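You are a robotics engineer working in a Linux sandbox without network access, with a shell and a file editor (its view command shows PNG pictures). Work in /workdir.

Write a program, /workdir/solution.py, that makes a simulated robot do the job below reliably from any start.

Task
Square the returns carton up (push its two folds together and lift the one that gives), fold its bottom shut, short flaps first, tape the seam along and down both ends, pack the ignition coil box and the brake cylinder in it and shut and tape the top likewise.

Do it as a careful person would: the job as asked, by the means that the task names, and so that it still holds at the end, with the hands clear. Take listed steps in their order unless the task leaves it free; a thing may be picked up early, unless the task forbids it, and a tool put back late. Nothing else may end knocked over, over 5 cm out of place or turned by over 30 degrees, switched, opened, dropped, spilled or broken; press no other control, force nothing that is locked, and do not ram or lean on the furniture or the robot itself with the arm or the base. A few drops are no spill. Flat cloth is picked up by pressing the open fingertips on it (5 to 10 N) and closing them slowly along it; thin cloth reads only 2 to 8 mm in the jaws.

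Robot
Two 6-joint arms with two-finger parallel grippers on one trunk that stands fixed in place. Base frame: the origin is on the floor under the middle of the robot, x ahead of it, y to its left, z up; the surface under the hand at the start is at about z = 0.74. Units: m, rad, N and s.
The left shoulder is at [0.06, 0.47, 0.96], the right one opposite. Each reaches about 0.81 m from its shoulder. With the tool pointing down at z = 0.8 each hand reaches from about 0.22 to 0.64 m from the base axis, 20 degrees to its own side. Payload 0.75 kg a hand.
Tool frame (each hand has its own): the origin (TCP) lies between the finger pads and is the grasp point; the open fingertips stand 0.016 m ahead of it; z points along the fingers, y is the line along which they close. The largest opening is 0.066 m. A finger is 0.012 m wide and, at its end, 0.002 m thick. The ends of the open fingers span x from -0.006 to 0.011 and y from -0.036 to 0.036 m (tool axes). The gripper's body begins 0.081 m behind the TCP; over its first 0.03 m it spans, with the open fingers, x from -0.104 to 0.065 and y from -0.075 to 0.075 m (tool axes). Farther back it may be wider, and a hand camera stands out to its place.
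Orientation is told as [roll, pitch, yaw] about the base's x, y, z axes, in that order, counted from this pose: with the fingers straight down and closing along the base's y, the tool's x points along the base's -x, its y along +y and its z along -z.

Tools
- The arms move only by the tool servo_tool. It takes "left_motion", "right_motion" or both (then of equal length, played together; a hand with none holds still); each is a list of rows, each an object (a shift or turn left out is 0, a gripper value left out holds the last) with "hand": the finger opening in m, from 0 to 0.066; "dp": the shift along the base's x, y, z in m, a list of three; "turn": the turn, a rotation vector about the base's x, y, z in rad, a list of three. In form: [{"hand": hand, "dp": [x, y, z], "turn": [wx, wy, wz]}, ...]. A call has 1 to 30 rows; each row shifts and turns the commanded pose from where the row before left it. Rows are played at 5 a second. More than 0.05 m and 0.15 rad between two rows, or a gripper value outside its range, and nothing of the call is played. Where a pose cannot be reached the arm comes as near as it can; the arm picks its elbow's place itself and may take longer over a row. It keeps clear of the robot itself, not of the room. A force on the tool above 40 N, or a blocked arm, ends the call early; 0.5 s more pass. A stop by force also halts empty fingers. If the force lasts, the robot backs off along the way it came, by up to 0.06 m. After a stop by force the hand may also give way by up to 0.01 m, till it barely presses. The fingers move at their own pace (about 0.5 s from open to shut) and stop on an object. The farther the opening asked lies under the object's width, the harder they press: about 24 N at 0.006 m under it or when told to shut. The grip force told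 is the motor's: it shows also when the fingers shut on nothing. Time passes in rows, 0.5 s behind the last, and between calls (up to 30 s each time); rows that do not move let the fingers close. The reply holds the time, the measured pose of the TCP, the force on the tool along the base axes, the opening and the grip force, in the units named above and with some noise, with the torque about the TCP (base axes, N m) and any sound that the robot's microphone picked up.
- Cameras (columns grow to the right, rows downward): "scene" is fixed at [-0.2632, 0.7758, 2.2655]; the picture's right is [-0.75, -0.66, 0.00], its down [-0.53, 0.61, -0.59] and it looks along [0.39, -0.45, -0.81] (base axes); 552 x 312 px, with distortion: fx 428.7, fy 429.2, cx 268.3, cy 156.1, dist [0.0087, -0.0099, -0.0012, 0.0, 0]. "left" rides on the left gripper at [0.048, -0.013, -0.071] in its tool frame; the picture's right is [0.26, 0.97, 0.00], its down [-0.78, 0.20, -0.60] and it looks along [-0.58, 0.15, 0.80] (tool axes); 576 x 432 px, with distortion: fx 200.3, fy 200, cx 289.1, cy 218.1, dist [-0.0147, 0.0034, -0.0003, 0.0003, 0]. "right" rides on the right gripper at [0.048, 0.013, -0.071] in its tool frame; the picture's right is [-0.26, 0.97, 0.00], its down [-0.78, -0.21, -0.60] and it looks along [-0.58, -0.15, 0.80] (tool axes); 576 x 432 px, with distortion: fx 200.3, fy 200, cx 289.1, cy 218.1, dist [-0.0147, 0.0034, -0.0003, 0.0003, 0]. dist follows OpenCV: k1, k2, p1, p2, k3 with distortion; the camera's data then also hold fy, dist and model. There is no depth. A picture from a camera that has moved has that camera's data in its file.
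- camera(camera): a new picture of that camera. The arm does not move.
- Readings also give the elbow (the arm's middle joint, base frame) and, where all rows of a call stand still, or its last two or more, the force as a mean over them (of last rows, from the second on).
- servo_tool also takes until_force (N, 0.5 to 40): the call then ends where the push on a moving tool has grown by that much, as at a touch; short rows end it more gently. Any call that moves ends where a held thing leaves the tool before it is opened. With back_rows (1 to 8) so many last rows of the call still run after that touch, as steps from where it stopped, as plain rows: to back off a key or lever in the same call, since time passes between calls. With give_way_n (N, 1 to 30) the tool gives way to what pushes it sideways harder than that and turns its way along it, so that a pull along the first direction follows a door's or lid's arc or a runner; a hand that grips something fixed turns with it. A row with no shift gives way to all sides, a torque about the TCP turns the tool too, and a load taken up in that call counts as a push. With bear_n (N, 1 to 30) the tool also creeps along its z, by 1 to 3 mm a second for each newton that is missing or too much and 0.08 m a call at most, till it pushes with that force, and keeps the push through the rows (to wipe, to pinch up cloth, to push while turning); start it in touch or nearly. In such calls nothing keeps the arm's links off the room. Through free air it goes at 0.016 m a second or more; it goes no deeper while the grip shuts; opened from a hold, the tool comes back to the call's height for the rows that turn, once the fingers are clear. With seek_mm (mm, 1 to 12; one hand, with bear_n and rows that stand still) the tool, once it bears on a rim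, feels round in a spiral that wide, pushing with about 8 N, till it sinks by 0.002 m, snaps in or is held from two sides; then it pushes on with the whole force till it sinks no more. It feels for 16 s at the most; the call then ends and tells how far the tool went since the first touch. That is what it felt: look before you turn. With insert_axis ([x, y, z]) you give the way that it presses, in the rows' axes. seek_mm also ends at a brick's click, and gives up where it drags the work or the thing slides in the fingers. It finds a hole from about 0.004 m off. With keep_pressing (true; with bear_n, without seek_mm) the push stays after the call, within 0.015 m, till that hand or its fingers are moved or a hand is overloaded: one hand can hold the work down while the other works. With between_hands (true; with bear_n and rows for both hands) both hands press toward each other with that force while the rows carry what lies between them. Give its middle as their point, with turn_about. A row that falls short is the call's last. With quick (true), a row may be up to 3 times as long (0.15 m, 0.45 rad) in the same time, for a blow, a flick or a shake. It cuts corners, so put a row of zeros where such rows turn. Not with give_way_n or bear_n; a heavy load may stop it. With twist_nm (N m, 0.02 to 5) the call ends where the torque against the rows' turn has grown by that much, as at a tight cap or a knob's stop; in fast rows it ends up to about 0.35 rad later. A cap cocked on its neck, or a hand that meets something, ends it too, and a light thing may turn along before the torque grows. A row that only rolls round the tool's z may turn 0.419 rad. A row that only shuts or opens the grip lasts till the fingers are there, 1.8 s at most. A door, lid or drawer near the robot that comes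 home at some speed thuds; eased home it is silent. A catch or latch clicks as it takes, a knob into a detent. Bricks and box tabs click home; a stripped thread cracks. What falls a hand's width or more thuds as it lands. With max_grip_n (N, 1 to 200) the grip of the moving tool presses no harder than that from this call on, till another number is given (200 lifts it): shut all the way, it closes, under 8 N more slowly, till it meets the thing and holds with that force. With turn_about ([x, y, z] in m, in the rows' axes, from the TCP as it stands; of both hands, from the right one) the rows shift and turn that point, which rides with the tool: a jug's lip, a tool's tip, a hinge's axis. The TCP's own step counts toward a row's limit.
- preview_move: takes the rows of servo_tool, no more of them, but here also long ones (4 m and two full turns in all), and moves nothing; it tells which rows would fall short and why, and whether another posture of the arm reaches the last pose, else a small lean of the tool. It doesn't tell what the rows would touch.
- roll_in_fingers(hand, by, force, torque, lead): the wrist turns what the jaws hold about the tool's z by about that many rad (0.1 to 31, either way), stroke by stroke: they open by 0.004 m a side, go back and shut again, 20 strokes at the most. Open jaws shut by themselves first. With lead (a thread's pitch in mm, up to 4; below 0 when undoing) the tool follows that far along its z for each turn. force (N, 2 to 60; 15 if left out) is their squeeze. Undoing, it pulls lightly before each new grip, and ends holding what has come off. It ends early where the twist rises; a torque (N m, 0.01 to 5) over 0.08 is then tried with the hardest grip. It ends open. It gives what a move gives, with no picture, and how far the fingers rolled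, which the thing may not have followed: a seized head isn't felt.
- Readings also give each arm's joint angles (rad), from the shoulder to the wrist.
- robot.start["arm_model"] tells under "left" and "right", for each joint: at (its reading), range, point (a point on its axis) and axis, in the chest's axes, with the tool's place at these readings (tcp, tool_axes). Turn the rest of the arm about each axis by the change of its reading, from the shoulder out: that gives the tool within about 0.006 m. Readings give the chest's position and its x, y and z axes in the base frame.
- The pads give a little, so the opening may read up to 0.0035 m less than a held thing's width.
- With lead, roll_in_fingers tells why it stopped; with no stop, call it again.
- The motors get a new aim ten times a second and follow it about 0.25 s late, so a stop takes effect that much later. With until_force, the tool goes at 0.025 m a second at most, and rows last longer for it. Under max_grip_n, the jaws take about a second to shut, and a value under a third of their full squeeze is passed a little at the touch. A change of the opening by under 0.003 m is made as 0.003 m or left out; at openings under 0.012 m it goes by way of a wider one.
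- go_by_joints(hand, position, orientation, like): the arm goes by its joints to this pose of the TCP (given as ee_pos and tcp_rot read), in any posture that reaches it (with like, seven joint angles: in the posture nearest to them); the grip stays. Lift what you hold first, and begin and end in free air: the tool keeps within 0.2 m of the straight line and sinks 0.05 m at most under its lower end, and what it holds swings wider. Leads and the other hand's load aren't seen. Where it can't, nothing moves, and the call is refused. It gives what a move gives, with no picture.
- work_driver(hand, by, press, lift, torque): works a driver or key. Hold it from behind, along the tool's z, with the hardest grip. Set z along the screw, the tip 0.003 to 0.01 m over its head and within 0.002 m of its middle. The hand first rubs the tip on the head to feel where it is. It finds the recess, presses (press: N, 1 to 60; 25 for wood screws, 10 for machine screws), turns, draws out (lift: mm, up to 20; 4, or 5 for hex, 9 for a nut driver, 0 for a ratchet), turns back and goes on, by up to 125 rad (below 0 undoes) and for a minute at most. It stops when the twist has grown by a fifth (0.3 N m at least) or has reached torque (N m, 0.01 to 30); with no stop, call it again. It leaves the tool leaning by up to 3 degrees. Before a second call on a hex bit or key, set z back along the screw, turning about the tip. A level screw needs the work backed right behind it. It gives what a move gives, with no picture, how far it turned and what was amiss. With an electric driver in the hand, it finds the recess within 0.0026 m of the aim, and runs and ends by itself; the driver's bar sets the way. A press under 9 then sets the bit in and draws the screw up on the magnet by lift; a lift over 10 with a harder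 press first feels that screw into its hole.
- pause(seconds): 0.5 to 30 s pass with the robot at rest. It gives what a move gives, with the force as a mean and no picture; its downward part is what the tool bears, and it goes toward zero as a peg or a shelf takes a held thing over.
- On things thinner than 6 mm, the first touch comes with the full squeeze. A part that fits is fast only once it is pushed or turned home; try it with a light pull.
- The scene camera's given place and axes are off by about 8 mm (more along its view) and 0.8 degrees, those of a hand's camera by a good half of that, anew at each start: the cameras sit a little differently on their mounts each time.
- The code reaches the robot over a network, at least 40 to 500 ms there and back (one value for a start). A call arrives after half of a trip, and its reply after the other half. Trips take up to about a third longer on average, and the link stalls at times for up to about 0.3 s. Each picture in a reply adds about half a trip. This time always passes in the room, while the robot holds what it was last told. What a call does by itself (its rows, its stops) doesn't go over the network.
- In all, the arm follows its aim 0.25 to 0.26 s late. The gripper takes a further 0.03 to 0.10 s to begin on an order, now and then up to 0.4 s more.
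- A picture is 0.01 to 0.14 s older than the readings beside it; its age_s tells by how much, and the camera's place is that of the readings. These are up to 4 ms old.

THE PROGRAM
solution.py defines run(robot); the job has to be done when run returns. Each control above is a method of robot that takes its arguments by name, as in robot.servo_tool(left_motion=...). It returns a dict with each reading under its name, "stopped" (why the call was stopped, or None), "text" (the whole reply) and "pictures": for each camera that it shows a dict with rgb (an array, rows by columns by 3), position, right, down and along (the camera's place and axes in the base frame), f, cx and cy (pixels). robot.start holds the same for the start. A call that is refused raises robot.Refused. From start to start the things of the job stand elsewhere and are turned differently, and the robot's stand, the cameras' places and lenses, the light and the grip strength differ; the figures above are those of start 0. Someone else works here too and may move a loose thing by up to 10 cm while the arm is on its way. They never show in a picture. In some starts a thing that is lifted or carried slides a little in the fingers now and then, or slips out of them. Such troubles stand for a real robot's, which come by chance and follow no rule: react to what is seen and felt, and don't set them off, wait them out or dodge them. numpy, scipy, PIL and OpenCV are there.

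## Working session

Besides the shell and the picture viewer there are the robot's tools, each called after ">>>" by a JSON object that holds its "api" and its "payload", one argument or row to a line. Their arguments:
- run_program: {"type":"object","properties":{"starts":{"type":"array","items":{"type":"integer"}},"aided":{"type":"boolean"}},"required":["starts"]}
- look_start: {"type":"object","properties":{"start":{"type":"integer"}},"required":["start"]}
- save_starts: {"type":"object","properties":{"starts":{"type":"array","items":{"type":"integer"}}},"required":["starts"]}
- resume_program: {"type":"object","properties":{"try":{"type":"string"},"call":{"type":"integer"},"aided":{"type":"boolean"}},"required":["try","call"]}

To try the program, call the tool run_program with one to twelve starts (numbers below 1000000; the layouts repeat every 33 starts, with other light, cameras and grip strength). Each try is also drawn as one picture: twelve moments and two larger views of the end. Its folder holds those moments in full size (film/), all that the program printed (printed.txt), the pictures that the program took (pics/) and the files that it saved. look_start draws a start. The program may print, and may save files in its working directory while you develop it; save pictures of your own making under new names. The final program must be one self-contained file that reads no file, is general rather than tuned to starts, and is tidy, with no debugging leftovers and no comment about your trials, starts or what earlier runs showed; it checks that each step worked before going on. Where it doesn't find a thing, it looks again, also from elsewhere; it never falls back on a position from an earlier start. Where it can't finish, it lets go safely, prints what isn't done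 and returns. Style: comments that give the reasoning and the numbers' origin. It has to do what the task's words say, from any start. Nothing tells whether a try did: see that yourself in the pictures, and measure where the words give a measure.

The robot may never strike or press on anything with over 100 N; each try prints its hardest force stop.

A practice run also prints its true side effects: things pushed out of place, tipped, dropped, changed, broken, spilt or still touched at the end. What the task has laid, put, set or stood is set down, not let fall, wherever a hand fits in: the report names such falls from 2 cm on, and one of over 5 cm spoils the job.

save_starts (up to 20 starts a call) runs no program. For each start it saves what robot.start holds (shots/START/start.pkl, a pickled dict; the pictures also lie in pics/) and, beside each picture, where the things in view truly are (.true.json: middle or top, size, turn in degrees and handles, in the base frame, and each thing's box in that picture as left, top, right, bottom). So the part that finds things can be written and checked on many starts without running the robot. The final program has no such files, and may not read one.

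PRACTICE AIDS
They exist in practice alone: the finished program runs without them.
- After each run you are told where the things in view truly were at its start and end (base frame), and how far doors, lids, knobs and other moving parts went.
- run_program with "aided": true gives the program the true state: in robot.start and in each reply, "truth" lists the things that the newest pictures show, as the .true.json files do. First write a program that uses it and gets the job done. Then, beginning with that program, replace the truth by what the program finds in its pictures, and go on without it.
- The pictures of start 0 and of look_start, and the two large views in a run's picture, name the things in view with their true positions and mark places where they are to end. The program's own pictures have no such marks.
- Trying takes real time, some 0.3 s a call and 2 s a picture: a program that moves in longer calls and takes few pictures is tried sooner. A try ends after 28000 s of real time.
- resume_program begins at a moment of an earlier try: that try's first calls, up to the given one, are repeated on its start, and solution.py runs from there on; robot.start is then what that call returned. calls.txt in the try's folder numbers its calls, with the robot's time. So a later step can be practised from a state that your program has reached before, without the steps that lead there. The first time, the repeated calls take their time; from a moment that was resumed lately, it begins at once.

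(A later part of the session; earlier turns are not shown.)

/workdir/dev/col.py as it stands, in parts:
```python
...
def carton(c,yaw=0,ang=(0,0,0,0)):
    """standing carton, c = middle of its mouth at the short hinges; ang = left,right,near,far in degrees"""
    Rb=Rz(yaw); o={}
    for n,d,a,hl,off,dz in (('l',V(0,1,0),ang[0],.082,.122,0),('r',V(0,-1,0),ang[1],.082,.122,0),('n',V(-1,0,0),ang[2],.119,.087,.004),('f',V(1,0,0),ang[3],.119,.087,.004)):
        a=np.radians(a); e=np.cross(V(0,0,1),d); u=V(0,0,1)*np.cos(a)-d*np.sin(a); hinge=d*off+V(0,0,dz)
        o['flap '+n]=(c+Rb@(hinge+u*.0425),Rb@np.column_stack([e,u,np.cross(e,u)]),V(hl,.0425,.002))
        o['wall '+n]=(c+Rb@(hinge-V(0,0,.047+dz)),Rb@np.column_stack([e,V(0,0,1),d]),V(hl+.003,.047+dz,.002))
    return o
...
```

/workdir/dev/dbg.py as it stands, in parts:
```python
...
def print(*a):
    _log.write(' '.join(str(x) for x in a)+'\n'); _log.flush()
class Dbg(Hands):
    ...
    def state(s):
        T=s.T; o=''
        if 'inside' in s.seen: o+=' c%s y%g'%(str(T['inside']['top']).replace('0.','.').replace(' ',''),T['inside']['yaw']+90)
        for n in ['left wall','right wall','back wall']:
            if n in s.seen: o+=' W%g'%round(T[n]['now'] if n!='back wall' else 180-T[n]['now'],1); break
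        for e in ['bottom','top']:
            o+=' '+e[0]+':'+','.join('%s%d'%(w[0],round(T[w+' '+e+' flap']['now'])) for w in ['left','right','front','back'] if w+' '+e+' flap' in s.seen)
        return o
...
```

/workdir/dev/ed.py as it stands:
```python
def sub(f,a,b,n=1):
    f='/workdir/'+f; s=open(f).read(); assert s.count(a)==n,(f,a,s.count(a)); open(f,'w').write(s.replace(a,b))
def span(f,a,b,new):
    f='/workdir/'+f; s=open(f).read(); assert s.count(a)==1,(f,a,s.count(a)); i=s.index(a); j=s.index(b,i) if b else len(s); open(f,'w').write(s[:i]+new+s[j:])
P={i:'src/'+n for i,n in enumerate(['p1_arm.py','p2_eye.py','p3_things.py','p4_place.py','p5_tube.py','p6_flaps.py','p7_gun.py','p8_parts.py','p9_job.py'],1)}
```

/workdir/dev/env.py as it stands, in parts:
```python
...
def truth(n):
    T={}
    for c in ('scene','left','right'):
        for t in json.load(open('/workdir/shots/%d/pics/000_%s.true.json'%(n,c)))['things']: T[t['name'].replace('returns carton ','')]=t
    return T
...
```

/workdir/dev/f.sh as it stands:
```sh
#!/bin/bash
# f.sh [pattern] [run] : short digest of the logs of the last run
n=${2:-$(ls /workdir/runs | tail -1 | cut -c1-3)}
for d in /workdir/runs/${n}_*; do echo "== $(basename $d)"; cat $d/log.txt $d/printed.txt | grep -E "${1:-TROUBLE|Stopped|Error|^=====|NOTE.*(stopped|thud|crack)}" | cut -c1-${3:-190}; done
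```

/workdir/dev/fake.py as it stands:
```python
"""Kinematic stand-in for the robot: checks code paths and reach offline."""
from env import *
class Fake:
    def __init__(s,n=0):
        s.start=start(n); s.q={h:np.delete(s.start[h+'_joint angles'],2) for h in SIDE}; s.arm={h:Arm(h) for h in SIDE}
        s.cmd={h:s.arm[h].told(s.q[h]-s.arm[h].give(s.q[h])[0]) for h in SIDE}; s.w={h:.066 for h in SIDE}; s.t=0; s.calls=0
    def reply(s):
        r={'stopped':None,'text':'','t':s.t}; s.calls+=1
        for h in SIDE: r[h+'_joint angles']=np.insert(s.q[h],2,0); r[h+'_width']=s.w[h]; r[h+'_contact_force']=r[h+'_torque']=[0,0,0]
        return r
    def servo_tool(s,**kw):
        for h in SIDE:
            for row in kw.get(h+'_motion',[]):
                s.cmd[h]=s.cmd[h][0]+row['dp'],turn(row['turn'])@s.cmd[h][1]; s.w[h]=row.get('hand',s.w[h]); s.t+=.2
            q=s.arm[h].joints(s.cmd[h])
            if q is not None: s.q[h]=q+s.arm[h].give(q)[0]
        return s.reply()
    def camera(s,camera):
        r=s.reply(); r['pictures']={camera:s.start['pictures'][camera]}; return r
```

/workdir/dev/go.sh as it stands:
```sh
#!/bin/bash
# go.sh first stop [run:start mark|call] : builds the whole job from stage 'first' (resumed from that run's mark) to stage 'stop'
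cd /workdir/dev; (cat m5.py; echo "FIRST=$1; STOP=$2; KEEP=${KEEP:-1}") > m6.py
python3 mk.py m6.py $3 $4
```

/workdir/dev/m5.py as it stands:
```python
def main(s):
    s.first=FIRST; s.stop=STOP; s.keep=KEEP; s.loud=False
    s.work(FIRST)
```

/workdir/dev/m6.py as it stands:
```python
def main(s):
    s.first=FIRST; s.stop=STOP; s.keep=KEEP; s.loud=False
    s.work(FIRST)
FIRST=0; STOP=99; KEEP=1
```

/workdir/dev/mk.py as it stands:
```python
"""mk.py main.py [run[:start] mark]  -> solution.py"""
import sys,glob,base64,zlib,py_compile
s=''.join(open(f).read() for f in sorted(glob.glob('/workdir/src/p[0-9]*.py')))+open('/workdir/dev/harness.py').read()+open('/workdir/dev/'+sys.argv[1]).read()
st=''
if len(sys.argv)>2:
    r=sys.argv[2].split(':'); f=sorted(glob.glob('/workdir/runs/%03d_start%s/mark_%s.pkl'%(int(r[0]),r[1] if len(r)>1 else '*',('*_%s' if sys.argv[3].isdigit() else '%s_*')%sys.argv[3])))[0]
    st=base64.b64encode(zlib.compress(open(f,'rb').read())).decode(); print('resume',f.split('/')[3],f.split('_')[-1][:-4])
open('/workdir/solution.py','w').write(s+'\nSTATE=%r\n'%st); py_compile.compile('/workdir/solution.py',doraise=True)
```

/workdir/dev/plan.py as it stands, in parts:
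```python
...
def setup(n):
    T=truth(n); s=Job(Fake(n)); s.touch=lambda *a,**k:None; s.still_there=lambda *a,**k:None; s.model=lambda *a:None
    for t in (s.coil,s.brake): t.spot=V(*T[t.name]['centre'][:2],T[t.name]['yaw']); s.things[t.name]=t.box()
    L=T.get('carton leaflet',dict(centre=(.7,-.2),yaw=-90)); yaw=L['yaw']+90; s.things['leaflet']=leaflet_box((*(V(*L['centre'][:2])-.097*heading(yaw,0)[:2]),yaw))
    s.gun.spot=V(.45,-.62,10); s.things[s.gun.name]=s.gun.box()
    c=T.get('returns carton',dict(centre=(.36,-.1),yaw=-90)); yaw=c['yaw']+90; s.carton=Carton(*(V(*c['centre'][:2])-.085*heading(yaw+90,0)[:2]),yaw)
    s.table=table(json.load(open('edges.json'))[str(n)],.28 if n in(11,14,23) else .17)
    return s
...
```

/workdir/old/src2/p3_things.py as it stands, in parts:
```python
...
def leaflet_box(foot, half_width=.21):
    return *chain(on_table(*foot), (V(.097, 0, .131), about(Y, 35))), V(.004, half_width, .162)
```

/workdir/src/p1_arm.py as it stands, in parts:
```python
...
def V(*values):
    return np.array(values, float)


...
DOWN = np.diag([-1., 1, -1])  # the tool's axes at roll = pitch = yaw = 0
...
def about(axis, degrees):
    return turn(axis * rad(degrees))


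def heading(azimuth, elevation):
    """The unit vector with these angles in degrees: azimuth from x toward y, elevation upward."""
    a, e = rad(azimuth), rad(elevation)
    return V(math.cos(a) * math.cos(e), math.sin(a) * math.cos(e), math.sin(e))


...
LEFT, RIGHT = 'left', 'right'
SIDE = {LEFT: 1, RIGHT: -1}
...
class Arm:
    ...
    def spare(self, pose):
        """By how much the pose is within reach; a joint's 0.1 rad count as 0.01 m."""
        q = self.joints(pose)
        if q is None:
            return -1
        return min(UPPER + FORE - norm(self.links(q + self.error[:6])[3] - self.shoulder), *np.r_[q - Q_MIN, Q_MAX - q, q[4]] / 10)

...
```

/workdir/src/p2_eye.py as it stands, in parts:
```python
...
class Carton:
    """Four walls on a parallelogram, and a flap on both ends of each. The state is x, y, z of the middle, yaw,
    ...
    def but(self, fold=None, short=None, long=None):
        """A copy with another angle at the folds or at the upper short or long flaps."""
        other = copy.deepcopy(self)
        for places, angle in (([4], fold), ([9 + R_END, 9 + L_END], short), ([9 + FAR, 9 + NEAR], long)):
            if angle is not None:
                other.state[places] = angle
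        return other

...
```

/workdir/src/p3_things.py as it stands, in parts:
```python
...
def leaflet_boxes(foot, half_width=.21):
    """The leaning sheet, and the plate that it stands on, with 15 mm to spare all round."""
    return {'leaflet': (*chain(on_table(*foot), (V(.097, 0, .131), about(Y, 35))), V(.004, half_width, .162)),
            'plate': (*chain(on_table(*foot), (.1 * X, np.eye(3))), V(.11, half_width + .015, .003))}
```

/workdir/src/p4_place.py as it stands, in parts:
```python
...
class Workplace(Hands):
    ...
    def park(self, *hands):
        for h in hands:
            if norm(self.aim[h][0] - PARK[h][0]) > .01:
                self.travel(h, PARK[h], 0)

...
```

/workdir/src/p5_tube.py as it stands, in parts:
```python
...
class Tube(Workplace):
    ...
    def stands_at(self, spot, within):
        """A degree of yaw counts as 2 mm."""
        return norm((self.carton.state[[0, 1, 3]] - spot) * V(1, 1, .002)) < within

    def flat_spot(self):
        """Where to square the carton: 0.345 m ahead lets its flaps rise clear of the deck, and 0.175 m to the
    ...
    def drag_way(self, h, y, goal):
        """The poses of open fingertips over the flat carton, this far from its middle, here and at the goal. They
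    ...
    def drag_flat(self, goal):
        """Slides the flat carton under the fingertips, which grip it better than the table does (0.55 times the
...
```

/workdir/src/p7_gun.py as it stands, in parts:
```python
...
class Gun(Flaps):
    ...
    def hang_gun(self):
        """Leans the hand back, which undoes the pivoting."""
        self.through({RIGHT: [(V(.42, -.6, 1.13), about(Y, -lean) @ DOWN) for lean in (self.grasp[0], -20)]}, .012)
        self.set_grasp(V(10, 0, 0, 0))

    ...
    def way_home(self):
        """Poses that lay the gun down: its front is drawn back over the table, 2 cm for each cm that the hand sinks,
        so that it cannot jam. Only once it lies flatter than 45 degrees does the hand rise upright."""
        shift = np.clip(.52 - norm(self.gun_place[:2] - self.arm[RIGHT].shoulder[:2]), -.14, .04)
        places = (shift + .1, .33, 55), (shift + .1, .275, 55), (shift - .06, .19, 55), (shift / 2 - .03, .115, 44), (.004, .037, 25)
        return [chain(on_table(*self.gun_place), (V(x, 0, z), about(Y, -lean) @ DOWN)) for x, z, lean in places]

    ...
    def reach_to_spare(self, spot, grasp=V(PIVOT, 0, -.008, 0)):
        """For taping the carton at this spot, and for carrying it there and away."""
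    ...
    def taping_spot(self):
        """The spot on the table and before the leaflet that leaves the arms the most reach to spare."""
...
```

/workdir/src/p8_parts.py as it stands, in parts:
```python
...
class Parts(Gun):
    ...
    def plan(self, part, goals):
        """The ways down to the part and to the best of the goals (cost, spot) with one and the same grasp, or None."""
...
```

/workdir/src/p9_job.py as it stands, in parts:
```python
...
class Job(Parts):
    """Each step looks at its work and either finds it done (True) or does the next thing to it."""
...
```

```bash
cd /workdir/dev; cat env.py; cat > c1.py <<'E'
from fake import *
def LOG(*a): pass
s=Job(Fake(0)); A=s.arm[RIGHT]
for p in [(.42,-.6,1.13),(.40,-.62,1.08),(.38,-.62,1.09),(.4,-.6,1.07)]:
    print(p,[round(A.spare((V(*p),about(Y,-l)@DOWN)),3) for l in (65,58,43,20,0,-20)])
for x in (.35,.42,.5,.56,.62):
  for y in (-.6,-.7,-.82):
    o=''
    for yaw in (-30,0,30):
        s.gun_place=V(x,y,yaw); w=s.way_home(); s.things={}
        o+=' | '+' '.join('%3d'%(1000*A.spare(p)) for p in w)
    print(x,y,o.replace('-1000',' --'))
E
python3 c1.py; python3 - <<'E'
import sys; sys.path.insert(0,'/workdir/dev')
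import os; os.chdir('/workdir/dev')
from env import *
for n in range(33):
    T=truth(n); g=T.get('red tape gun'); print(n, g and (np.round(g['handles'][0],3), g['yaw']), end='; ')
E
```

```text
import pickle, json, glob, time, sys
for f in sorted(glob.glob('/workdir/src/p[0-9]*.py')): exec(compile(open(f).read(),f,'exec'))
np.set_printoptions(suppress=True,precision=4,linewidth=200)
LAST=[]
import os
def LOG(*a):
    if not os.environ.get('Q'): print(*a)
def SAVE(n,im): cv2.imwrite('/workdir/view/%s.png'%n,im)
def TRACE(*a): LAST[:]=a
def drawn(i=0,scale=1):
    views,(boxes,poses),points,edges,miss=LAST; view=views[i]
    im=cv2.resize(view.rgb[:,:,::-1],None,fx=scale,fy=scale,interpolation=cv2.INTER_CUBIC)
    k,n,uv,w,free=edges[i]; m=view.pixels(located(boxes,points,k),poses[i])
    for j in range(len(k)):
        cv2.circle(im,tuple(int(round(t)) for t in (m[j]+.5)*scale-.5),1,((0,255,0) if free[j] else (255,255,0)) if w[j]>0 and abs(miss[i][j])<1.5 else (0,0,255) if free[j] else (255,0,255),-1)
    return im
def sheet(ims,cols,name='a',size=None):
    ims=[cv2.resize(i,size or ims[0].shape[1::-1],interpolation=cv2.INTER_AREA) for i in ims]
    while len(ims)%cols: ims.append(np.zeros_like(ims[0]))
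    cv2.imwrite('/workdir/view/%s.png'%name,np.vstack([np.hstack(ims[i:i+cols]) for i in range(0,len(ims),cols)]))
def start(n): return pickle.load(open('/workdir/shots/%d/start.pkl'%n,'rb'))
def truth(n):
    T={}
    for c in ('scene','left','right'):
        for t in json.load(open('/workdir/shots/%d/pics/000_%s.true.json'%(n,c)))['things']: T[t['name'].replace('returns carton ','')]=t
    return T
def loadview(f):
    d=pickle.load(open(f,'rb')); p,R=d['pose']
    if d['rgb'].ndim<3: d['rgb']=cv2.imdecode(d['rgb'],1)
    v=View(dict(rgb=d['rgb'],position=p,right=R[:,0],down=R[:,1],along=R[:,2],f=d['focus'][0],fy=d['focus'][1],cx=d['centre'][0],cy=d['centre'][1],dist=d['distortion']),d.get('cast')); v.__dict__.update(d); return v
def views(run,st=0): return [loadview(f) for f in sorted(glob.glob('/workdir/runs/%03d_start%d/view*.pkl'%(run,st)))]
def ortho(v,c,z,span=(.36,.2),res=.0005,yaw=0):
    R=about(Z,yaw); xs=np.arange(-span[0]/2,span[0]/2,res); ys=np.arange(span[1]/2,-span[1]/2,-res)
    P=np.stack(np.meshgrid(xs,ys),-1); P=np.concatenate([P,0*P[...,:1]],-1)@R.T+V(c[0],c[1],z); uv=np.float32(v.pixels(P))
    return cv2.remap(v.rgb[:,:,::-1].copy(),uv[...,0],uv[...,1],cv2.INTER_CUBIC)
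def ld(run,st,n):
    v=loadview('/workdir/runs/%03d_start%d/view%03d.pkl'%(run,st,n))
    if run<89: v.hidden=v.hidden[3:]
    return v
def lst(run,st,by):
    fs=sorted(glob.glob('/workdir/runs/%03d_start%d/view*.pkl'%(run,st)),key=lambda f:int(f.split('view')[-1][:-4]))
    return [int(f.split('view')[-1][:-4]) for f in fs if by in pickle.load(open(f,'rb'))['by']]
def cart(v): c=Carton(0,0,0); c.standing,c.state=v.carton[0],v.carton[1].copy(); return c
(0.42, -0.6, 1.13) [np.float64(0.067), np.float64(0.074), np.float64(0.098), np.float64(0.077), np.float64(0.036), -1]
(0.4, -0.62, 1.08) [np.float64(0.071), np.float64(0.073), np.float64(0.088), np.float64(0.093), np.float64(0.055), np.float64(0.019)]
(0.38, -0.62, 1.09) [np.float64(0.079), np.float64(0.081), np.float64(0.095), np.float64(0.089), np.float64(0.053), np.float64(0.018)]
(0.4, -0.6, 1.07) [np.float64(0.064), np.float64(0.066), np.float64(0.083), np.float64(0.097), np.float64(0.059), np.float64(0.023)]
0.35 -0.6  |  35  17  25  21   8 |  52  41  39  42  22 |  95  86  69  66  48
0.35 -0.7  |  38  22  30  27   9 |  73  63  68  64  38 | 102 108  81  78  66
0.35 -0.82  |  56  43  47  35  31 |  92  86  96  79  60 |  79  84  70  64  57
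0.42 -0.6  |  40  24  33  27  12 |  49  36  51  39  21 |  90  81  84  78  50
0.42 -0.7  |  40  23  16  14  15 |  68  57  71  54  38 | 100  95  92  81  68
0.42 -0.82  |  55  40  35  24  36 |  82  78  91  73  57 |  65  71  62  56  47
0.5 -0.6  |  50  36  34  25  26 |  53  39  39  29  29 |  90  80  92  74  57
0.5 -0.7  |  48  32  17   8  30 |  69  57  60  46  45 |  79  76  80  69  54
0.5 -0.82  |  51  36  26  15  48 |  72  73  88  68  43 |  27  46  49  43  31
0.56 -0.6  |  56  42  38  26  40 |  55  41  36  25  39 |  79  76  89  74  53
0.56 -0.7  |  49  33  20   9  44 |  69  57  59  43  49 |  55  67  72  60  41
0.56 -0.82  |  50  33  21  10  34 |  64  70  86  64  28 |  --  18  37  31  12
0.62 -0.6  |  60  47  44  31  44 |  56  41  36  24  44 |  62  69  82  64  37
0.62 -0.7  |  51  36  26  14  35 |  69  57  58  42  33 |  32  51  64  49  23
0.62 -0.82  |  49  32  17   9  13 |  58  68  84  58   4 |  --  --  14  14  --
0 None; 1 None; 2 None; 3 None; 4 None; 5 None; 6 None; 7 None; 8 None; 9 None; 10 None; 11 None; 12 None; 13 None; 14 None; 15 None; 16 None; 17 None; 18 None; 19 None; 20 None; 21 None; 22 None; 23 None; 24 None; 25 None; 26 None; 27 None; 28 None; 29 None; 30 None; 31 None; 32 None; 
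```

```bash
cd /workdir/dev; grep -h "survey tape gun" /workdir/runs/*/log.txt | sort | uniq | cut -c1-80 | head -50; python3 - <<'E'
from ed import *
sub(P[7],"V(.42, -.6, 1.13), about(Y, -lean) @ DOWN) for lean in (self.grasp[0], -20)]","V(.4, -.61, 1.08), about(Y, -lean) @ DOWN) for lean in (self.grasp[0], -20)]")
sub('dev/plan.py',"s.things['leaflet']=leaflet_box((*(V(*L['centre'][:2])-.097*heading(yaw,0)[:2]),yaw))","s.things.update(leaflet_boxes((*(V(*L['centre'][:2])-.097*heading(yaw,0)[:2]),yaw)))")
E
./go.sh 0 99; python3 dry.py 400 | grep -E 'TROUBLE|Error|calls|Stopped'
```

```text
  survey tape gun [  0.5531  -0.6388 -18.2772] 0.84
  survey tape gun [ 0.3642 -0.7058 10.6651] 0.92
  survey tape gun [ 0.3655 -0.7059 10.2817] 0.66
  survey tape gun [ 0.4777 -0.6405  0.6577] 0.81
  survey tape gun [ 0.5109 -0.8148  4.3583] 0.9
  survey tape gun [ 0.5418 -0.7106 22.4373] 0.81
 727 calls
```

```bash
cd /workdir/dev; cat > c2.py <<'E'
from plan import *
for n in range(33):
    try: s=setup(n)
    except KeyError as e: print(n,'no truth',e); continue
    s.park(*SIDE)
    # parts staged away
    for t in (s.coil,s.brake): del s.things[t.name]
    spot=s.flat_spot(); o='%2d %s -> %s'%(n,np.round(s.carton.state[[0,1,3]],2),np.round(spot,2))
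    for k in range(3):
        if s.stands_at(spot,.018): break
        ways={h:s.drag_way(h,.16*side,spot) for h,side in SIDE.items()}
        o+=' '+''.join(h[0] if w else '-' for h,w in ways.items())
        try: s.drag_flat(spot); s.park(*SIDE)
        except Trouble as e: o+=' TROUBLE %s'%e; break
    print(o)
s=setup(0); s.carton=Carton(.335,0,0,True,90,90,0).but(short=90,long=54); sp=s.taping_spot(); print(sp,[(p,round(s.reach_to_spare(sp,V(p,0,-.008,0)),3)) for p in range(25,70,4)])
s.carton=Carton(.335,0,0,True,90,0,0).but(short=90,long=54); sp=s.taping_spot(); print(sp,[(p,round(s.reach_to_spare(sp,V(p,0,-.008,0)),3)) for p in range(25,70,4)])
E
python3 c2.py 2>&1 | sed 's/np.float64//g'
```

```text
 0 [ 0.35 -0.15  0.  ] -> [ 0.34 -0.18  0.  ] lr
 1 [ 0.36 -0.09 25.  ] -> [ 0.34 -0.18  0.  ] lr
 2 [ 0.36 -0.18  0.  ] -> [ 0.34 -0.18  0.  ] lr
 3 [ 0.36 -0.18  0.  ] -> [ 0.34 -0.18  0.  ] lr
 4 [ 0.36 -0.18  0.  ] -> [ 0.34 -0.18  0.  ] lr
 5 [ 0.32 -0.21 -5.  ] -> [ 0.34 -0.18  0.  ] lr
 6 [ 0.31 -0.11  9.  ] -> [ 0.34 -0.18 -5.  ] lr
 7 [ 0.36 -0.18  0.  ] -> [ 0.34 -0.18  0.  ] lr
 8 [ 0.34 -0.17  4.  ] -> [ 0.34 -0.18  0.  ]
 9 [ 0.36 -0.18  0.  ] -> [ 0.34 -0.18  0.  ] lr
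10 [ 0.33 -0.12 18.  ] -> [ 0.34 -0.18  0.  ] lr
11 [ 0.36 -0.18  0.  ] -> [ 0.34 -0.18  0.  ] lr
12 [ 0.32 -0.17 -9.  ] -> [ 0.34 -0.18  0.  ] lr
13 [ 0.35 -0.22 23.  ] -> [ 0.33 -0.12  5.  ] lr
14 [ 0.46 -0.25 22.  ] -> [ 0.34 -0.18  0.  ] -r lr
15 [ 0.36 -0.18  0.  ] -> [ 0.34 -0.18  0.  ] lr
16 [ 0.26 -0.14  5.  ] -> [  0.33  -0.1  -10.  ] lr
17 [ 0.36 -0.18  0.  ] -> [ 0.34 -0.18  0.  ] lr
18 [ 0.36 -0.18  0.  ] -> [ 0.34 -0.18  0.  ] lr
19 [ 0.3 -0.2  0. ] -> [ 0.34 -0.18  0.  ] lr
20 [ 0.36 -0.15  0.  ] -> [ 0.34 -0.18  0.  ] lr
21 [ 0.38 -0.26 24.  ] -> [ 0.34 -0.18  0.  ] lr
22 [ 0.4 -0.2  0. ] -> [ 0.34 -0.18  0.  ] lr
23 [  0.4  -0.2 -18. ] -> [ 0.34 -0.18  0.  ] lr
24 [ 0.34 -0.05 -4.  ] -> [ 0.34 -0.18  0.  ] lr
25 [ 0.36 -0.18  0.  ] -> [ 0.34 -0.18  0.  ] lr
26 [ 0.36 -0.18  0.  ] -> [ 0.34 -0.18  0.  ] lr
27 [ 0.36 -0.18  0.  ] -> [ 0.34 -0.18  0.  ] lr
28 [ 0.36 -0.18  0.  ] -> [ 0.34 -0.18  0.  ] lr
29 [ 0.36 -0.18  0.  ] -> [ 0.34 -0.18  0.  ] lr
30 [ 0.3 -0.3  0. ] -> [ 0.34 -0.18  0.  ] -r
31 [ 0.37 -0.25 17.  ] -> [ 0.34 -0.18  0.  ] lr
32 [ 0.36 -0.18  0.  ] -> [ 0.34 -0.18  0.  ] lr
[ 0.395 -0.19   6.   ] [(25, -1), (29, (0.012)), (33, (0.022)), (37, (0.03)), (41, (0.03)), (45, (0.03)), (49, (0.03)), (53, (0.03)), (57, (0.03)), (61, (0.029)), (65, (0.03)), (69, (0.03))]
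[ 0.32 -0.2   6.  ] [(25, -1), (29, -1), (33, (0.005)), (37, (0.014)), (41, (0.023)), (45, (0.029)), (49, (0.029)), (53, (0.029)), (57, (0.029)), (61, (0.029)), (65, (0.029)), (69, (0.029))]
```

```bash
cd /workdir/dev; ./go.sh 0 99; nproc
```

```text
2
```

>>> {"api": "run_program", "payload": {
  "starts": [0,1,2,3,4],
  "aided": true
}}

```text
start 0: the program ran to its end; ended at 1836 s after 811 calls; force stops 0; side effects: none; picture: runs/089_start0/film.png
truly, at the start (base frame, m): returns carton middle [0.352, -0.065, 0.742], turned -90.0 degrees; ignition coil box middle [0.461, 0.373, 0.767], turned -166.0 degrees; returns carton inside top [0.307, -0.065, 0.828], turned -90.0 degrees; brake cylinder middle [0.409, 0.245, 0.763], turned 80.0 degrees; returns carton left wall middle [0.352, -0.03, 0.749], turned to 2.0 degrees (shut 90.0, open 0.0); returns carton left bottom flap middle [0.262, -0.03, 0.749], turned to 0.0 degrees (shut 90.0, open 0.0); returns carton front bottom flap middle [0.258, -0.065, 0.742], turned to 0.0 degrees (shut 90.0, open 0.0); returns carton left top flap middle [0.442, -0.03, 0.749], turned to 0.0 degrees (shut 90.0, open 0.0); returns carton front top flap middle [0.446, -0.065, 0.742], turned to 0.0 degrees (shut 90.0, open 0.0); returns carton back wall middle [0.352, -0.235, 0.752], turned to 178.0 degrees (shut 90.0, open 0.0); returns carton back bottom flap middle [0.258, -0.235, 0.752], turned to 0.0 degrees (shut 90.0, open 0.0); returns carton back top flap middle [0.446, -0.235, 0.752], turned to 0.0 degrees (shut 90.0, open 0.0); carton leaflet middle [0.682, -0.15, 0.873], turned -90.0 degrees
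truly, at the end (base frame, m): returns carton middle [0.231, -0.22, 0.876], turned -85.0 degrees; ignition coil box middle [0.506, 0.375, 0.767], turned 180.0 degrees; returns carton inside top [0.317, -0.212, 0.921], turned -85.0 degrees; returns carton right bottom flap middle [0.325, -0.291, 0.92], turned to 93.8 degrees (shut 90.0, open 0.0); returns carton right wall middle [0.329, -0.334, 0.876], turned to 89.8 degrees (shut 90.0, open 0.0); returns carton back bottom flap middle [0.361, -0.209, 0.927], turned to 90.3 degrees (shut 90.0, open 0.0); returns carton front bottom flap middle [0.274, -0.216, 0.927], turned to 90.5 degrees (shut 90.0, open 0.0); returns carton back wall middle [0.404, -0.205, 0.876], turned to 90.2 degrees (shut 90.0, open 0.0); returns carton right top flap middle [0.328, -0.334, 0.787], turned to -0.0 degrees (shut 90.0, open 0.0); returns carton left bottom flap middle [0.311, -0.134, 0.92], turned to 94.7 degrees (shut 90.0, open 0.0); returns carton front top flap middle [0.232, -0.22, 0.783], turned to 0.7 degrees (shut 90.0, open 0.0); returns carton left wall middle [0.307, -0.091, 0.876], turned to 89.8 degrees (shut 90.0, open 0.0)
truly, parts that move: returns carton left wall turns from 90 (shut) to 0 (open) degrees: 2 at the start, 2 to 135 on the way, 89.8 at the end; returns carton left bottom flap turns from 90 (shut) to 0 (open) degrees: 0 at the start, 0 to 156.1 on the way, 94.7 at the end; returns carton front bottom flap turns from 90 (shut) to 0 (open) degrees: 0 at the start, -0.7 to 90.6 on the way, 90.5 at the end; returns carton left top flap turns from 90 (shut) to 0 (open) degrees: 0 at the start, 0 to 0 on the way, 0 at the end; returns carton front top flap turns from 90 (shut) to 0 (open) degrees: 0 at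 the start, -1.8 to 2.2 on the way, 0.7 at the end; returns carton back wall turns from 90 (shut) to 0 (open) degrees: 178 at the start, 45 to 178 on the way, 90.2 at the end; returns carton back bottom flap turns from 90 (shut) to 0 (open) degrees: 0 at the start, -0.8 to 90.6 on the way, 90.3 at the end; returns carton back top flap turns from 90 (shut) to 0 (open) degrees: 0 at the start, -0.1 to 3.2 on the way, 0.6 at the end
Stopped, since the left hand cannot reach [ 0.26 -0.22  0.98]. Not done: spreading the top flaps, packing the brake cylinder, packing the ignition coil box, shutting and taping the top

start 1: the program ran to its end; ended at 4081 s after 1851 calls; force stops 1, the hardest at 40 N; side effects: none; picture: runs/089_start1/film.png
truly, at the start (base frame, m): returns carton middle [0.323, -0.015, 0.742], turned -65.0 degrees; ignition coil box middle [0.54, 0.191, 0.767], turned -119.0 degrees; returns carton inside top [0.283, -0.034, 0.828], turned -65.0 degrees; brake cylinder middle [0.342, 0.187, 0.763], turned -175.0 degrees; returns carton back wall middle [0.396, -0.169, 0.752], turned to 178.0 degrees (shut 90.0, open 0.0); returns carton back bottom flap middle [0.311, -0.209, 0.752], turned to 0.0 degrees (shut 90.0, open 0.0); returns carton front bottom flap middle [0.238, -0.055, 0.742], turned to 0.0 degrees (shut 90.0, open 0.0); returns carton back top flap middle [0.481, -0.128, 0.752], turned to 0.0 degrees (shut 90.0, open 0.0); returns carton left wall middle [0.308, 0.017, 0.749], turned to 2.0 degrees (shut 90.0, open 0.0); returns carton left bottom flap middle [0.227, -0.022, 0.749], turned to 0.0 degrees (shut 90.0, open 0.0); returns carton front top flap middle [0.408, 0.025, 0.742], turned to 0.0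 degrees (shut 90.0, open 0.0); returns carton left top flap middle [0.389, 0.055, 0.749], turned to 0.0 degrees (shut 90.0, open 0.0); carton leaflet middle [0.687, -0.186, 0.873], turned -98.0 degrees
truly, at the end (base frame, m): returns carton middle [0.487, -0.18, 0.792], turned -84.0 degrees; ignition coil box middle [0.386, -0.18, 0.773], turned -174.0 degrees; returns carton right top flap middle [0.409, -0.267, 0.838], turned to 91.3 degrees (shut 90.0, open 0.0); returns carton back top flap middle [0.348, -0.194, 0.869], turned to 53.5 degrees (shut 90.0, open 0.0); returns carton right wall middle [0.414, -0.31, 0.792], turned to 90.3 degrees (shut 90.0, open 0.0); returns carton front top flap middle [0.452, -0.184, 0.869], turned to 53.4 degrees (shut 90.0, open 0.0); red tape gun middle [0.408, -0.602, 0.817], turned -2.0 degrees; returns carton back wall middle [0.314, -0.198, 0.792], turned to 89.7 degrees (shut 90.0, open 0.0); returns carton left top flap middle [0.391, -0.111, 0.836], turned to 93.9 degrees (shut 90.0, open 0.0); returns carton front bottom flap middle [0.444, -0.185, 0.742], turned to 90.0 degrees (shut 90.0, open 0.0)
truly, parts that move: returns carton back wall turns from 90 (shut) to 0 (open) degrees: 178 at the start, 45 to 178 on the way, 89.7 at the end; returns carton back bottom flap turns from 90 (shut) to 0 (open) degrees: 0 at the start, 0 to 90.6 on the way, 90 at the end; returns carton front bottom flap turns from 90 (shut) to 0 (open) degrees: 0 at the start, 0 to 90.6 on the way, 90 at the end; returns carton back top flap turns from 90 (shut) to 0 (open) degrees: 0 at the start, -42.1 to 90.6 on the way, 53.5 at the end; returns carton left wall turns from 90 (shut) to 0 (open) degrees: 2 at the start, 2 to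 135 on the way, 90.3 at the end; returns carton left bottom flap turns from 90 (shut) to 0 (open) degrees: 0 at the start, 0 to 156.7 on the way, 89.7 at the end; returns carton front top flap turns from 90 (shut) to 0 (open) degrees: 0 at the start, -48.4 to 90.5 on the way, 53.4 at the end; returns carton left top flap turns from 90 (shut) to 0 (open) degrees: 0 at the start, 0 to 154.9 on the way, 93.9 at the end
Stopped, since the tape gun is not found. Not done: shutting and taping the top

start 2: the program ran to its end; ended at 811 s after 360 calls; force stops 0; side effects: returns coil on the floor; picture: runs/089_start2/film.png
truly, at the start (base frame, m): ignition coil box middle [0.499, 0.161, 0.767], turned -40.0 degrees; returns carton inside top [0.268, -0.162, 0.828], turned -71.0 degrees; brake cylinder middle [0.626, 0.211, 0.763], turned 146.0 degrees; returns carton front top flap middle [0.399, -0.117, 0.742], turned to 0.0 degrees (shut 90.0, open 0.0); returns carton left top flap middle [0.384, -0.085, 0.749], turned to 0.0 degrees (shut 90.0, open 0.0); returns carton left wall middle [0.299, -0.115, 0.749], turned to 2.0 degrees (shut 90.0, open 0.0); returns carton back top flap middle [0.454, -0.278, 0.752], turned to 0.0 degrees (shut 90.0, open 0.0); returns carton back wall middle [0.365, -0.308, 0.752], turned to 178.0 degrees (shut 90.0, open 0.0); returns carton front bottom flap middle [0.221, -0.178, 0.742], turned to 0.0 degrees (shut 90.0, open 0.0); returns carton left bottom flap middle [0.214, -0.144, 0.749], turned to 0.0 degrees (shut 90.0, open 0.0); returns carton back bottom flap middle [0.277, -0.339, 0.752], turned to 0.0 degrees (shut 90.0, open 0.0); carton leaflet middle [0.65, -0.244, 0.873], turned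 -77.0 degrees
truly, at the end (base frame, m): returns carton middle [0.381, 0.232, 0.742], turned -92.0 degrees; ignition coil box middle [0.486, 0.452, 0.027], turned -60.0 degrees; returns carton inside top [0.337, 0.233, 0.828], turned -92.0 degrees; brake cylinder middle [0.626, 0.211, 0.763], turned 146.0 degrees; returns carton left wall middle [0.383, 0.296, 0.808], turned to 47.5 degrees (shut 90.0, open 0.0); returns carton left bottom flap middle [0.293, 0.299, 0.808], turned to 0.0 degrees (shut 90.0, open 0.0); returns carton left top flap middle [0.473, 0.292, 0.807], turned to 1.3 degrees (shut 90.0, open 0.0); returns carton back wall middle [0.377, 0.117, 0.871], turned to 132.5 degrees (shut 90.0, open 0.0); returns carton back bottom flap middle [0.284, 0.12, 0.871], turned to 0.1 degrees (shut 90.0, open 0.0); returns carton back top flap middle [0.471, 0.114, 0.871], turned to 0.1 degrees (shut 90.0, open 0.0); returns carton front bottom flap middle [0.287, 0.235, 0.742], turned to 0.0 degrees (shut 90.0, open 0.0); carton leaflet middle [0.65, -0.244, 0.873], turned -77.0 degrees
truly, parts that move: returns carton front top flap turns from 90 (shut) to 0 (open) degrees: 0 at the start, 0 to 1.3 on the way, 0.7 at the end; returns carton left top flap turns from 90 (shut) to 0 (open) degrees: 0 at the start, 0 to 2.7 on the way, 1.3 at the end; returns carton left wall turns from 90 (shut) to 0 (open) degrees: 2 at the start, 2 to 106.1 on the way, 47.5 at the end; returns carton back top flap turns from 90 (shut) to 0 (open) degrees: 0 at the start, 0 to 0.1 on the way, 0.1 at the end; returns carton back wall turns from 90 (shut) to 0 (open) degrees: 178 at the start, 73.9 to 178 on the way, 132.5 at the end; returns carton front bottom flap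 turns from 90 (shut) to 0 (open) degrees: 0 at the start, 0 to 0 on the way, 0 at the end; returns carton left bottom flap turns from 90 (shut) to 0 (open) degrees: 0 at the start, 0 to 0 on the way, 0 at the end; returns carton back bottom flap turns from 90 (shut) to 0 (open) degrees: 0 at the start, 0 to 0.1 on the way, 0.1 at the end
Stopped, since a hand met nothing where it should have touched. Not done: squaring the carton, standing it bottom up, shutting and taping the bottom, turning it upright, spreading the top flaps, packing the brake cylinder, packing the ignition coil box, shutting and taping the top

start 3: the program ran to its end; ended at 597 s after 253 calls; force stops 0; side effects: returns front bottom is still touched; picture: runs/089_start3/film.png
truly, at the start (base frame, m): ignition coil box middle [0.704, 0.193, 0.767], turned -130.0 degrees; returns carton inside top [0.321, -0.162, 0.828], turned -94.0 degrees; brake cylinder middle [0.317, 0.132, 0.763], turned -172.0 degrees; returns carton left wall middle [0.368, -0.13, 0.749], turned to 2.0 degrees (shut 90.0, open 0.0); returns carton back wall middle [0.353, -0.335, 0.752], turned to 178.0 degrees (shut 90.0, open 0.0); returns carton front bottom flap middle [0.272, -0.159, 0.742], turned to 0.0 degrees (shut 90.0, open 0.0); returns carton left bottom flap middle [0.278, -0.124, 0.749], turned to 0.0 degrees (shut 90.0, open 0.0); returns carton back bottom flap middle [0.26, -0.328, 0.752], turned to 0.0 degrees (shut 90.0, open 0.0); returns carton front top flap middle [0.459, -0.172, 0.742], turned to 0.0 degrees (shut 90.0, open 0.0); returns carton left top flap middle [0.458, -0.137, 0.749], turned to 0.0 degrees (shut 90.0, open 0.0); returns carton back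 top flap middle [0.447, -0.342, 0.752], turned to 0.0 degrees (shut 90.0, open 0.0); carton leaflet middle [0.726, -0.273, 0.873], turned -89.0 degrees
truly, at the end (base frame, m): returns carton middle [0.232, 0.0, 0.804], turned -90.0 degrees; ignition coil box middle [0.704, 0.193, 0.767], turned -130.0 degrees; brake cylinder middle [0.498, 0.239, 0.763], turned -173.0 degrees; returns carton left wall middle [0.273, 0.122, 0.881], turned to 89.8 degrees (shut 90.0, open 0.0); returns carton right wall middle [0.273, -0.122, 0.881], turned to 89.8 degrees (shut 90.0, open 0.0); returns carton left bottom flap middle [0.194, 0.122, 0.923], turned to 0.0 degrees (shut 90.0, open 0.0); returns carton right bottom flap middle [0.194, -0.122, 0.923], turned to -0.0 degrees (shut 90.0, open 0.0); returns carton left top flap middle [0.352, 0.121, 0.839], turned to 0.5 degrees (shut 90.0, open 0.0); returns carton right top flap middle [0.352, -0.122, 0.838], turned to 0.4 degrees (shut 90.0, open 0.0); returns carton back wall middle [0.314, -0.001, 0.957], turned to 90.2 degrees (shut 90.0, open 0.0); returns carton back bottom flap middle [0.231, -0.001, 1.001], turned to 0.0 degrees (shut 90.0, open 0.0)
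truly, parts that move: returns carton left wall turns from 90 (shut) to 0 (open) degrees: 2 at the start, 2 to 135 on the way, 89.8 at the end; returns carton back wall turns from 90 (shut) to 0 (open) degrees: 178 at the start, 45 to 178 on the way, 90.2 at the end; returns carton front bottom flap turns from 90 (shut) to 0 (open) degrees: 0 at the start, 0 to 0.1 on the way, 0.1 at the end; returns carton left bottom flap turns from 90 (shut) to 0 (open) degrees: 0 at the start, 0 to 0 on the way, 0 at the end; returns carton back bottom flap turns from 90 (shut) to 0 (open) degrees: 0 at the start, 0 to 0 on the way, 0 at the end; returns carton front top flap turns from 90 (shut) to 0 (open) degrees: 0 at the start, 0 to 1.2 on the way, 1.2 at the end; returns carton left top flap turns from 90 (shut) to 0 (open) degrees: 0 at the start, -0.2 to 0.6 on the way, 0.5 at the end; returns carton back top flap turns from 90 (shut) to 0 (open) degrees: 0 at the start, 0 to 0 on the way, 0 at the end
Stopped, since the carton is not found. Not done: standing it bottom up, shutting and taping the bottom, turning it upright, spreading the top flaps, packing the brake cylinder, packing the ignition coil box, shutting and taping the top

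start 4: the program ran to its end; ended at 2345 s after 1057 calls; force stops 0; side effects: none; picture: runs/089_start4/film.png
truly, at the start (base frame, m): ignition coil box middle [0.608, 0.241, 0.767], turned 120.0 degrees; returns carton inside top [0.372, -0.168, 0.828], turned -111.0 degrees; brake cylinder middle [0.375, 0.157, 0.763], turned 0.0 degrees; returns carton left bottom flap middle [0.342, -0.119, 0.749], turned to 0.0 degrees (shut 90.0, open 0.0); returns carton front bottom flap middle [0.326, -0.151, 0.742], turned to 0.0 degrees (shut 90.0, open 0.0); returns carton left wall middle [0.426, -0.151, 0.749], turned to 2.0 degrees (shut 90.0, open 0.0); returns carton back bottom flap middle [0.266, -0.31, 0.752], turned to 0.0 degrees (shut 90.0, open 0.0); returns carton back wall middle [0.353, -0.343, 0.752], turned to 178.0 degrees (shut 90.0, open 0.0); returns carton left top flap middle [0.51, -0.183, 0.749], turned to 0.0 degrees (shut 90.0, open 0.0); returns carton front top flap middle [0.501, -0.218, 0.742], turned to 0.0 degrees (shut 90.0, open 0.0); returns carton back top flap middle [0.441, -0.376, 0.752], turned to 0.0 degrees (shut 90.0, open 0.0)
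truly, at the end (base frame, m): returns carton middle [0.246, -0.207, 0.876], turned -84.0 degrees; ignition coil box middle [0.608, 0.241, 0.767], turned 120.0 degrees; returns carton inside top [0.332, -0.198, 0.921], turned -84.0 degrees; brake cylinder middle [0.472, 0.265, 0.763], turned 86.0 degrees; returns carton right bottom flap middle [0.34, -0.275, 0.921], turned to 93.6 degrees (shut 90.0, open 0.0); returns carton right wall middle [0.345, -0.318, 0.876], turned to 90.4 degrees (shut 90.0, open 0.0); returns carton front bottom flap middle [0.28, -0.203, 0.953], turned to 53.4 degrees (shut 90.0, open 0.0); returns carton back bottom flap middle [0.384, -0.191, 0.953], turned to 53.4 degrees (shut 90.0, open 0.0); returns carton right top flap middle [0.345, -0.318, 0.787], turned to 0.0 degrees (shut 90.0, open 0.0); returns carton back wall middle [0.419, -0.187, 0.876], turned to 89.6 degrees (shut 90.0, open 0.0); returns carton left bottom flap middle [0.325, -0.119, 0.92], turned to 94.7 degrees (shut 90.0, open 0.0); returns carton front top flap middle [0.246, -0.207, 0.783], turned to 0.1 degrees (shut 90.0, open 0.0); returns carton back top flap middle [0.417, -0.188, 0.783], turned to 1.5 degrees (shut 90.0, open 0.0); returns carton left wall middle [0.32, -0.076, 0.876], turned to 90.4 degrees (shut 90.0, open 0.0)
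truly, parts that move: returns carton left bottom flap turns from 90 (shut) to 0 (open) degrees: 0 at the start, 0 to 156.2 on the way, 94.7 at the end; returns carton front bottom flap turns from 90 (shut) to 0 (open) degrees: 0 at the start, 0 to 90.5 on the way, 53.4 at the end; returns carton left wall turns from 90 (shut) to 0 (open) degrees: 2 at the start, 2 to 135 on the way, 90.4 at the end; returns carton back bottom flap turns from 90 (shut) to 0 (open) degrees: 0 at the start, 0 to 90.4 on the way, 53.4 at the end; returns carton back wall turns from 90 (shut) to 0 (open) degrees: 178 at the start, 45 to 178 on the way, 89.6 at the end; returns carton left top flap turns from 90 (shut) to 0 (open) degrees: 0 at the start, 0 to 0 on the way, 0 at the end; returns carton front top flap turns from 90 (shut) to 0 (open) degrees: 0 at the start, -1.4 to 1.9 on the way, 0.1 at the end; returns carton back top flap turns from 90 (shut) to 0 (open) degrees: 0 at the start, -1.1 to 2.9 on the way, 1.5 at the end
Stopped, since the tape gun is not found. Not done: shutting and taping the bottom, turning it upright, spreading the top flaps, packing the brake cylinder, packing the ignition coil box, shutting and taping the top
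```

```bash
cd /workdir/dev; ./f.sh | cut -c1-170
```

```text
== 089_start0
===== 0 finding the things
===== 1 making room beside the carton
===== 2 making room beside the carton
===== 3 squaring the carton
===== 4 standing it bottom up
===== 5 shutting and taping the bottom
!! TROUBLE lay_strip the tape does not stick
!! TROUBLE lay_strip the left hand cannot reach [ 0.25 -0.22  0.98]
!! TROUBLE seal the left hand cannot reach [ 0.25 -0.22  0.98]
===== 6 turning it upright
===== 7 spreading the top flaps
!! TROUBLE spread_flaps the left hand cannot reach [ 0.26 -0.22  0.98]
!! TROUBLE spread_flaps the left hand cannot reach [ 0.26 -0.22  0.98]
!! TROUBLE spread_flaps the left hand cannot reach [ 0.26 -0.22  0.98]
!! TROUBLE spread_flaps the left hand cannot reach [ 0.26 -0.22  0.98]
===== 11 end
Stopped, since the left hand cannot reach [ 0.26 -0.22  0.98]. Not done: spreading the top flaps, packing the brake cylinder, packing the ignition coil box, shutting and 
== 089_start1
===== 0 finding the things
===== 1 making room beside the carton
===== 2 making room beside the carton
===== 3 squaring the carton
===== 4 standing it bottom up
===== 5 shutting and taping the bottom
  NOTE #604 ['heard: thud', 'stopped in row 10 (right hand): the held thing left the tool'] w 0,0
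!! TROUBLE return_gun a move was cut short (stopped in row 10 (right hand): the held thing left the tool; the commanded pose is now the measured one)
!! TROUBLE return_gun the tape gun is not found
!! TROUBLE return_gun the tape gun is not found
!! TROUBLE return_gun the tape gun is not found
!! TROUBLE return_gun the tape gun is not found
!! TROUBLE seal the tape gun is not found
===== 6 turning it upright
===== 7 spreading the top flaps
===== 8 packing the brake cylinder
===== 9 packing the ignition coil box
  NOTE #844 ['hardest press of base, trunk or arm so far: 34 N', 'stopped in row 7 (left hand): the held thing left the tool'] w 20,0
!! TROUBLE pack the ignition coil box is not between the fingers
  NOTE #931 ['hardest press of base, trunk or arm so far: 34 N', 'stopped in row 3 (left hand): the force on the tool passed its limit at 40 N'] w 49,0
!! TROUBLE pack a move was cut short (stopped in row 3 (left hand): the force on the tool passed its limit at 40 N (the readings are from after the stop); the commanded p
===== 10 shutting and taping the top
!! TROUBLE lay_strip the tape gun is not found
!! TROUBLE lay_strip the tape gun is not found
!! TROUBLE lay_strip the tape gun is not found
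!! TROUBLE lay_strip the tape gun is not found
!! TROUBLE lay_strip the tape gun is not found
!! TROUBLE lay_strip the tape gun is not found
!! TROUBLE lay_strip the tape gun is not found
!! TROUBLE seal the tape gun is not found
!! TROUBLE lay_strip the tape gun is not found
!! TROUBLE lay_strip the tape gun is not found
!! TROUBLE lay_strip the tape gun is not found
!! TROUBLE lay_strip the tape gun is not found
!! TROUBLE lay_strip the tape gun is not found
!! TROUBLE lay_strip the tape gun is not found
!! TROUBLE lay_strip the tape gun is not found
!! TROUBLE seal the tape gun is not found
!! TROUBLE lay_strip the tape gun is not found
!! TROUBLE lay_strip the tape gun is not found
!! TROUBLE lay_strip the tape gun is not found
!! TROUBLE lay_strip the tape gun is not found
!! TROUBLE lay_strip the tape gun is not found
!! TROUBLE lay_strip the tape gun is not found
!! TROUBLE lay_strip the tape gun is not found
!! TROUBLE seal the tape gun is not found
!! TROUBLE lay_strip the tape gun is not found
!! TROUBLE lay_strip the tape gun is not found
!! TROUBLE lay_strip the tape gun is not found
!! TROUBLE lay_strip the tape gun is not found
!! TROUBLE lay_strip the tape gun is not found
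!! TROUBLE lay_strip the tape gun is not found
!! TROUBLE lay_strip the tape gun is not found
!! TROUBLE seal the tape gun is not found
===== 11 end
Stopped, since the tape gun is not found. Not done: shutting and taping the top
== 089_start2
===== 0 finding the things
===== 1 making room beside the carton
===== 2 making room beside the carton
===== 3 squaring the carton
  NOTE #165 ['stopped in row 3 (right hand): the held thing left the tool'] w 0,66
  NOTE #192 ['heard: thud']
!! TROUBLE square_up the right hand cannot reach [0.37 0.15 0.9 ]
!! TROUBLE square_up a hand met nothing where it should have touched
!! TROUBLE square_up a hand met nothing where it should have touched
!! TROUBLE square_up a hand met nothing where it should have touched
!! TROUBLE square_up a hand met nothing where it should have touched
!! TROUBLE square_up a hand met nothing where it should have touched
!! TROUBLE square_up a hand met nothing where it should have touched
!! TROUBLE square_up a hand met nothing where it should have touched
===== 11 end
Stopped, since a hand met nothing where it should have touched. Not done: squaring the carton, standing it bottom up, shutting and taping the bottom, turning it upright, 
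== 089_start3
===== 0 finding the things
===== 1 making room beside the carton
===== 2 making room beside the carton
===== 3 squaring the carton
===== 4 standing it bottom up
!! TROUBLE stand_up the carton is not found
!! TROUBLE stand_up the carton is not found
!! TROUBLE stand_up the carton is not found
===== 11 end
Stopped, since the carton is not found. Not done: standing it bottom up, shutting and taping the bottom, turning it upright, spreading the top flaps, packing the brake cy
== 089_start4
===== 0 finding the things
===== 1 making room beside the carton
===== 2 making room beside the carton
===== 3 squaring the carton
===== 4 standing it bottom up
===== 5 shutting and taping the bottom
!! TROUBLE lay_strip the tape gun is not found
!! TROUBLE lay_strip the tape gun is not found
!! TROUBLE lay_strip the tape gun is not found
!! TROUBLE lay_strip the tape gun is not found
!! TROUBLE lay_strip the tape gun is not found
!! TROUBLE lay_strip the tape gun is not found
!! TROUBLE lay_strip the tape gun is not found
!! TROUBLE seal the tape gun is not found
!! TROUBLE lay_strip the tape gun is not found
!! TROUBLE lay_strip the tape gun is not found
!! TROUBLE lay_strip the tape gun is not found
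!! TROUBLE lay_strip the tape gun is not found
!! TROUBLE lay_strip the tape gun is not found
!! TROUBLE lay_strip the tape gun is not found
!! TROUBLE lay_strip the tape gun is not found
!! TROUBLE seal the tape gun is not found
!! TROUBLE lay_strip the tape gun is not found
!! TROUBLE lay_strip the tape gun is not found
!! TROUBLE lay_strip the tape gun is not found
!! TROUBLE lay_strip the tape gun is not found
!! TROUBLE lay_strip the tape gun is not found
!! TROUBLE lay_strip the tape gun is not found
!! TROUBLE lay_strip the tape gun is not found
!! TROUBLE seal the tape gun is not found
!! TROUBLE lay_strip the tape gun is not found
!! TROUBLE lay_strip the tape gun is not found
!! TROUBLE lay_strip the tape gun is not found
!! TROUBLE lay_strip the tape gun is not found
!! TROUBLE lay_strip the tape gun is not found
!! TROUBLE lay_strip the tape gun is not found
!! TROUBLE lay_strip the tape gun is not found
!! TROUBLE seal the tape gun is not found
===== 11 end
Stopped, since the tape gun is not found. Not done: shutting and taping the bottom, turning it upright, spreading the top flaps, packing the brake cylinder, packing the i
```

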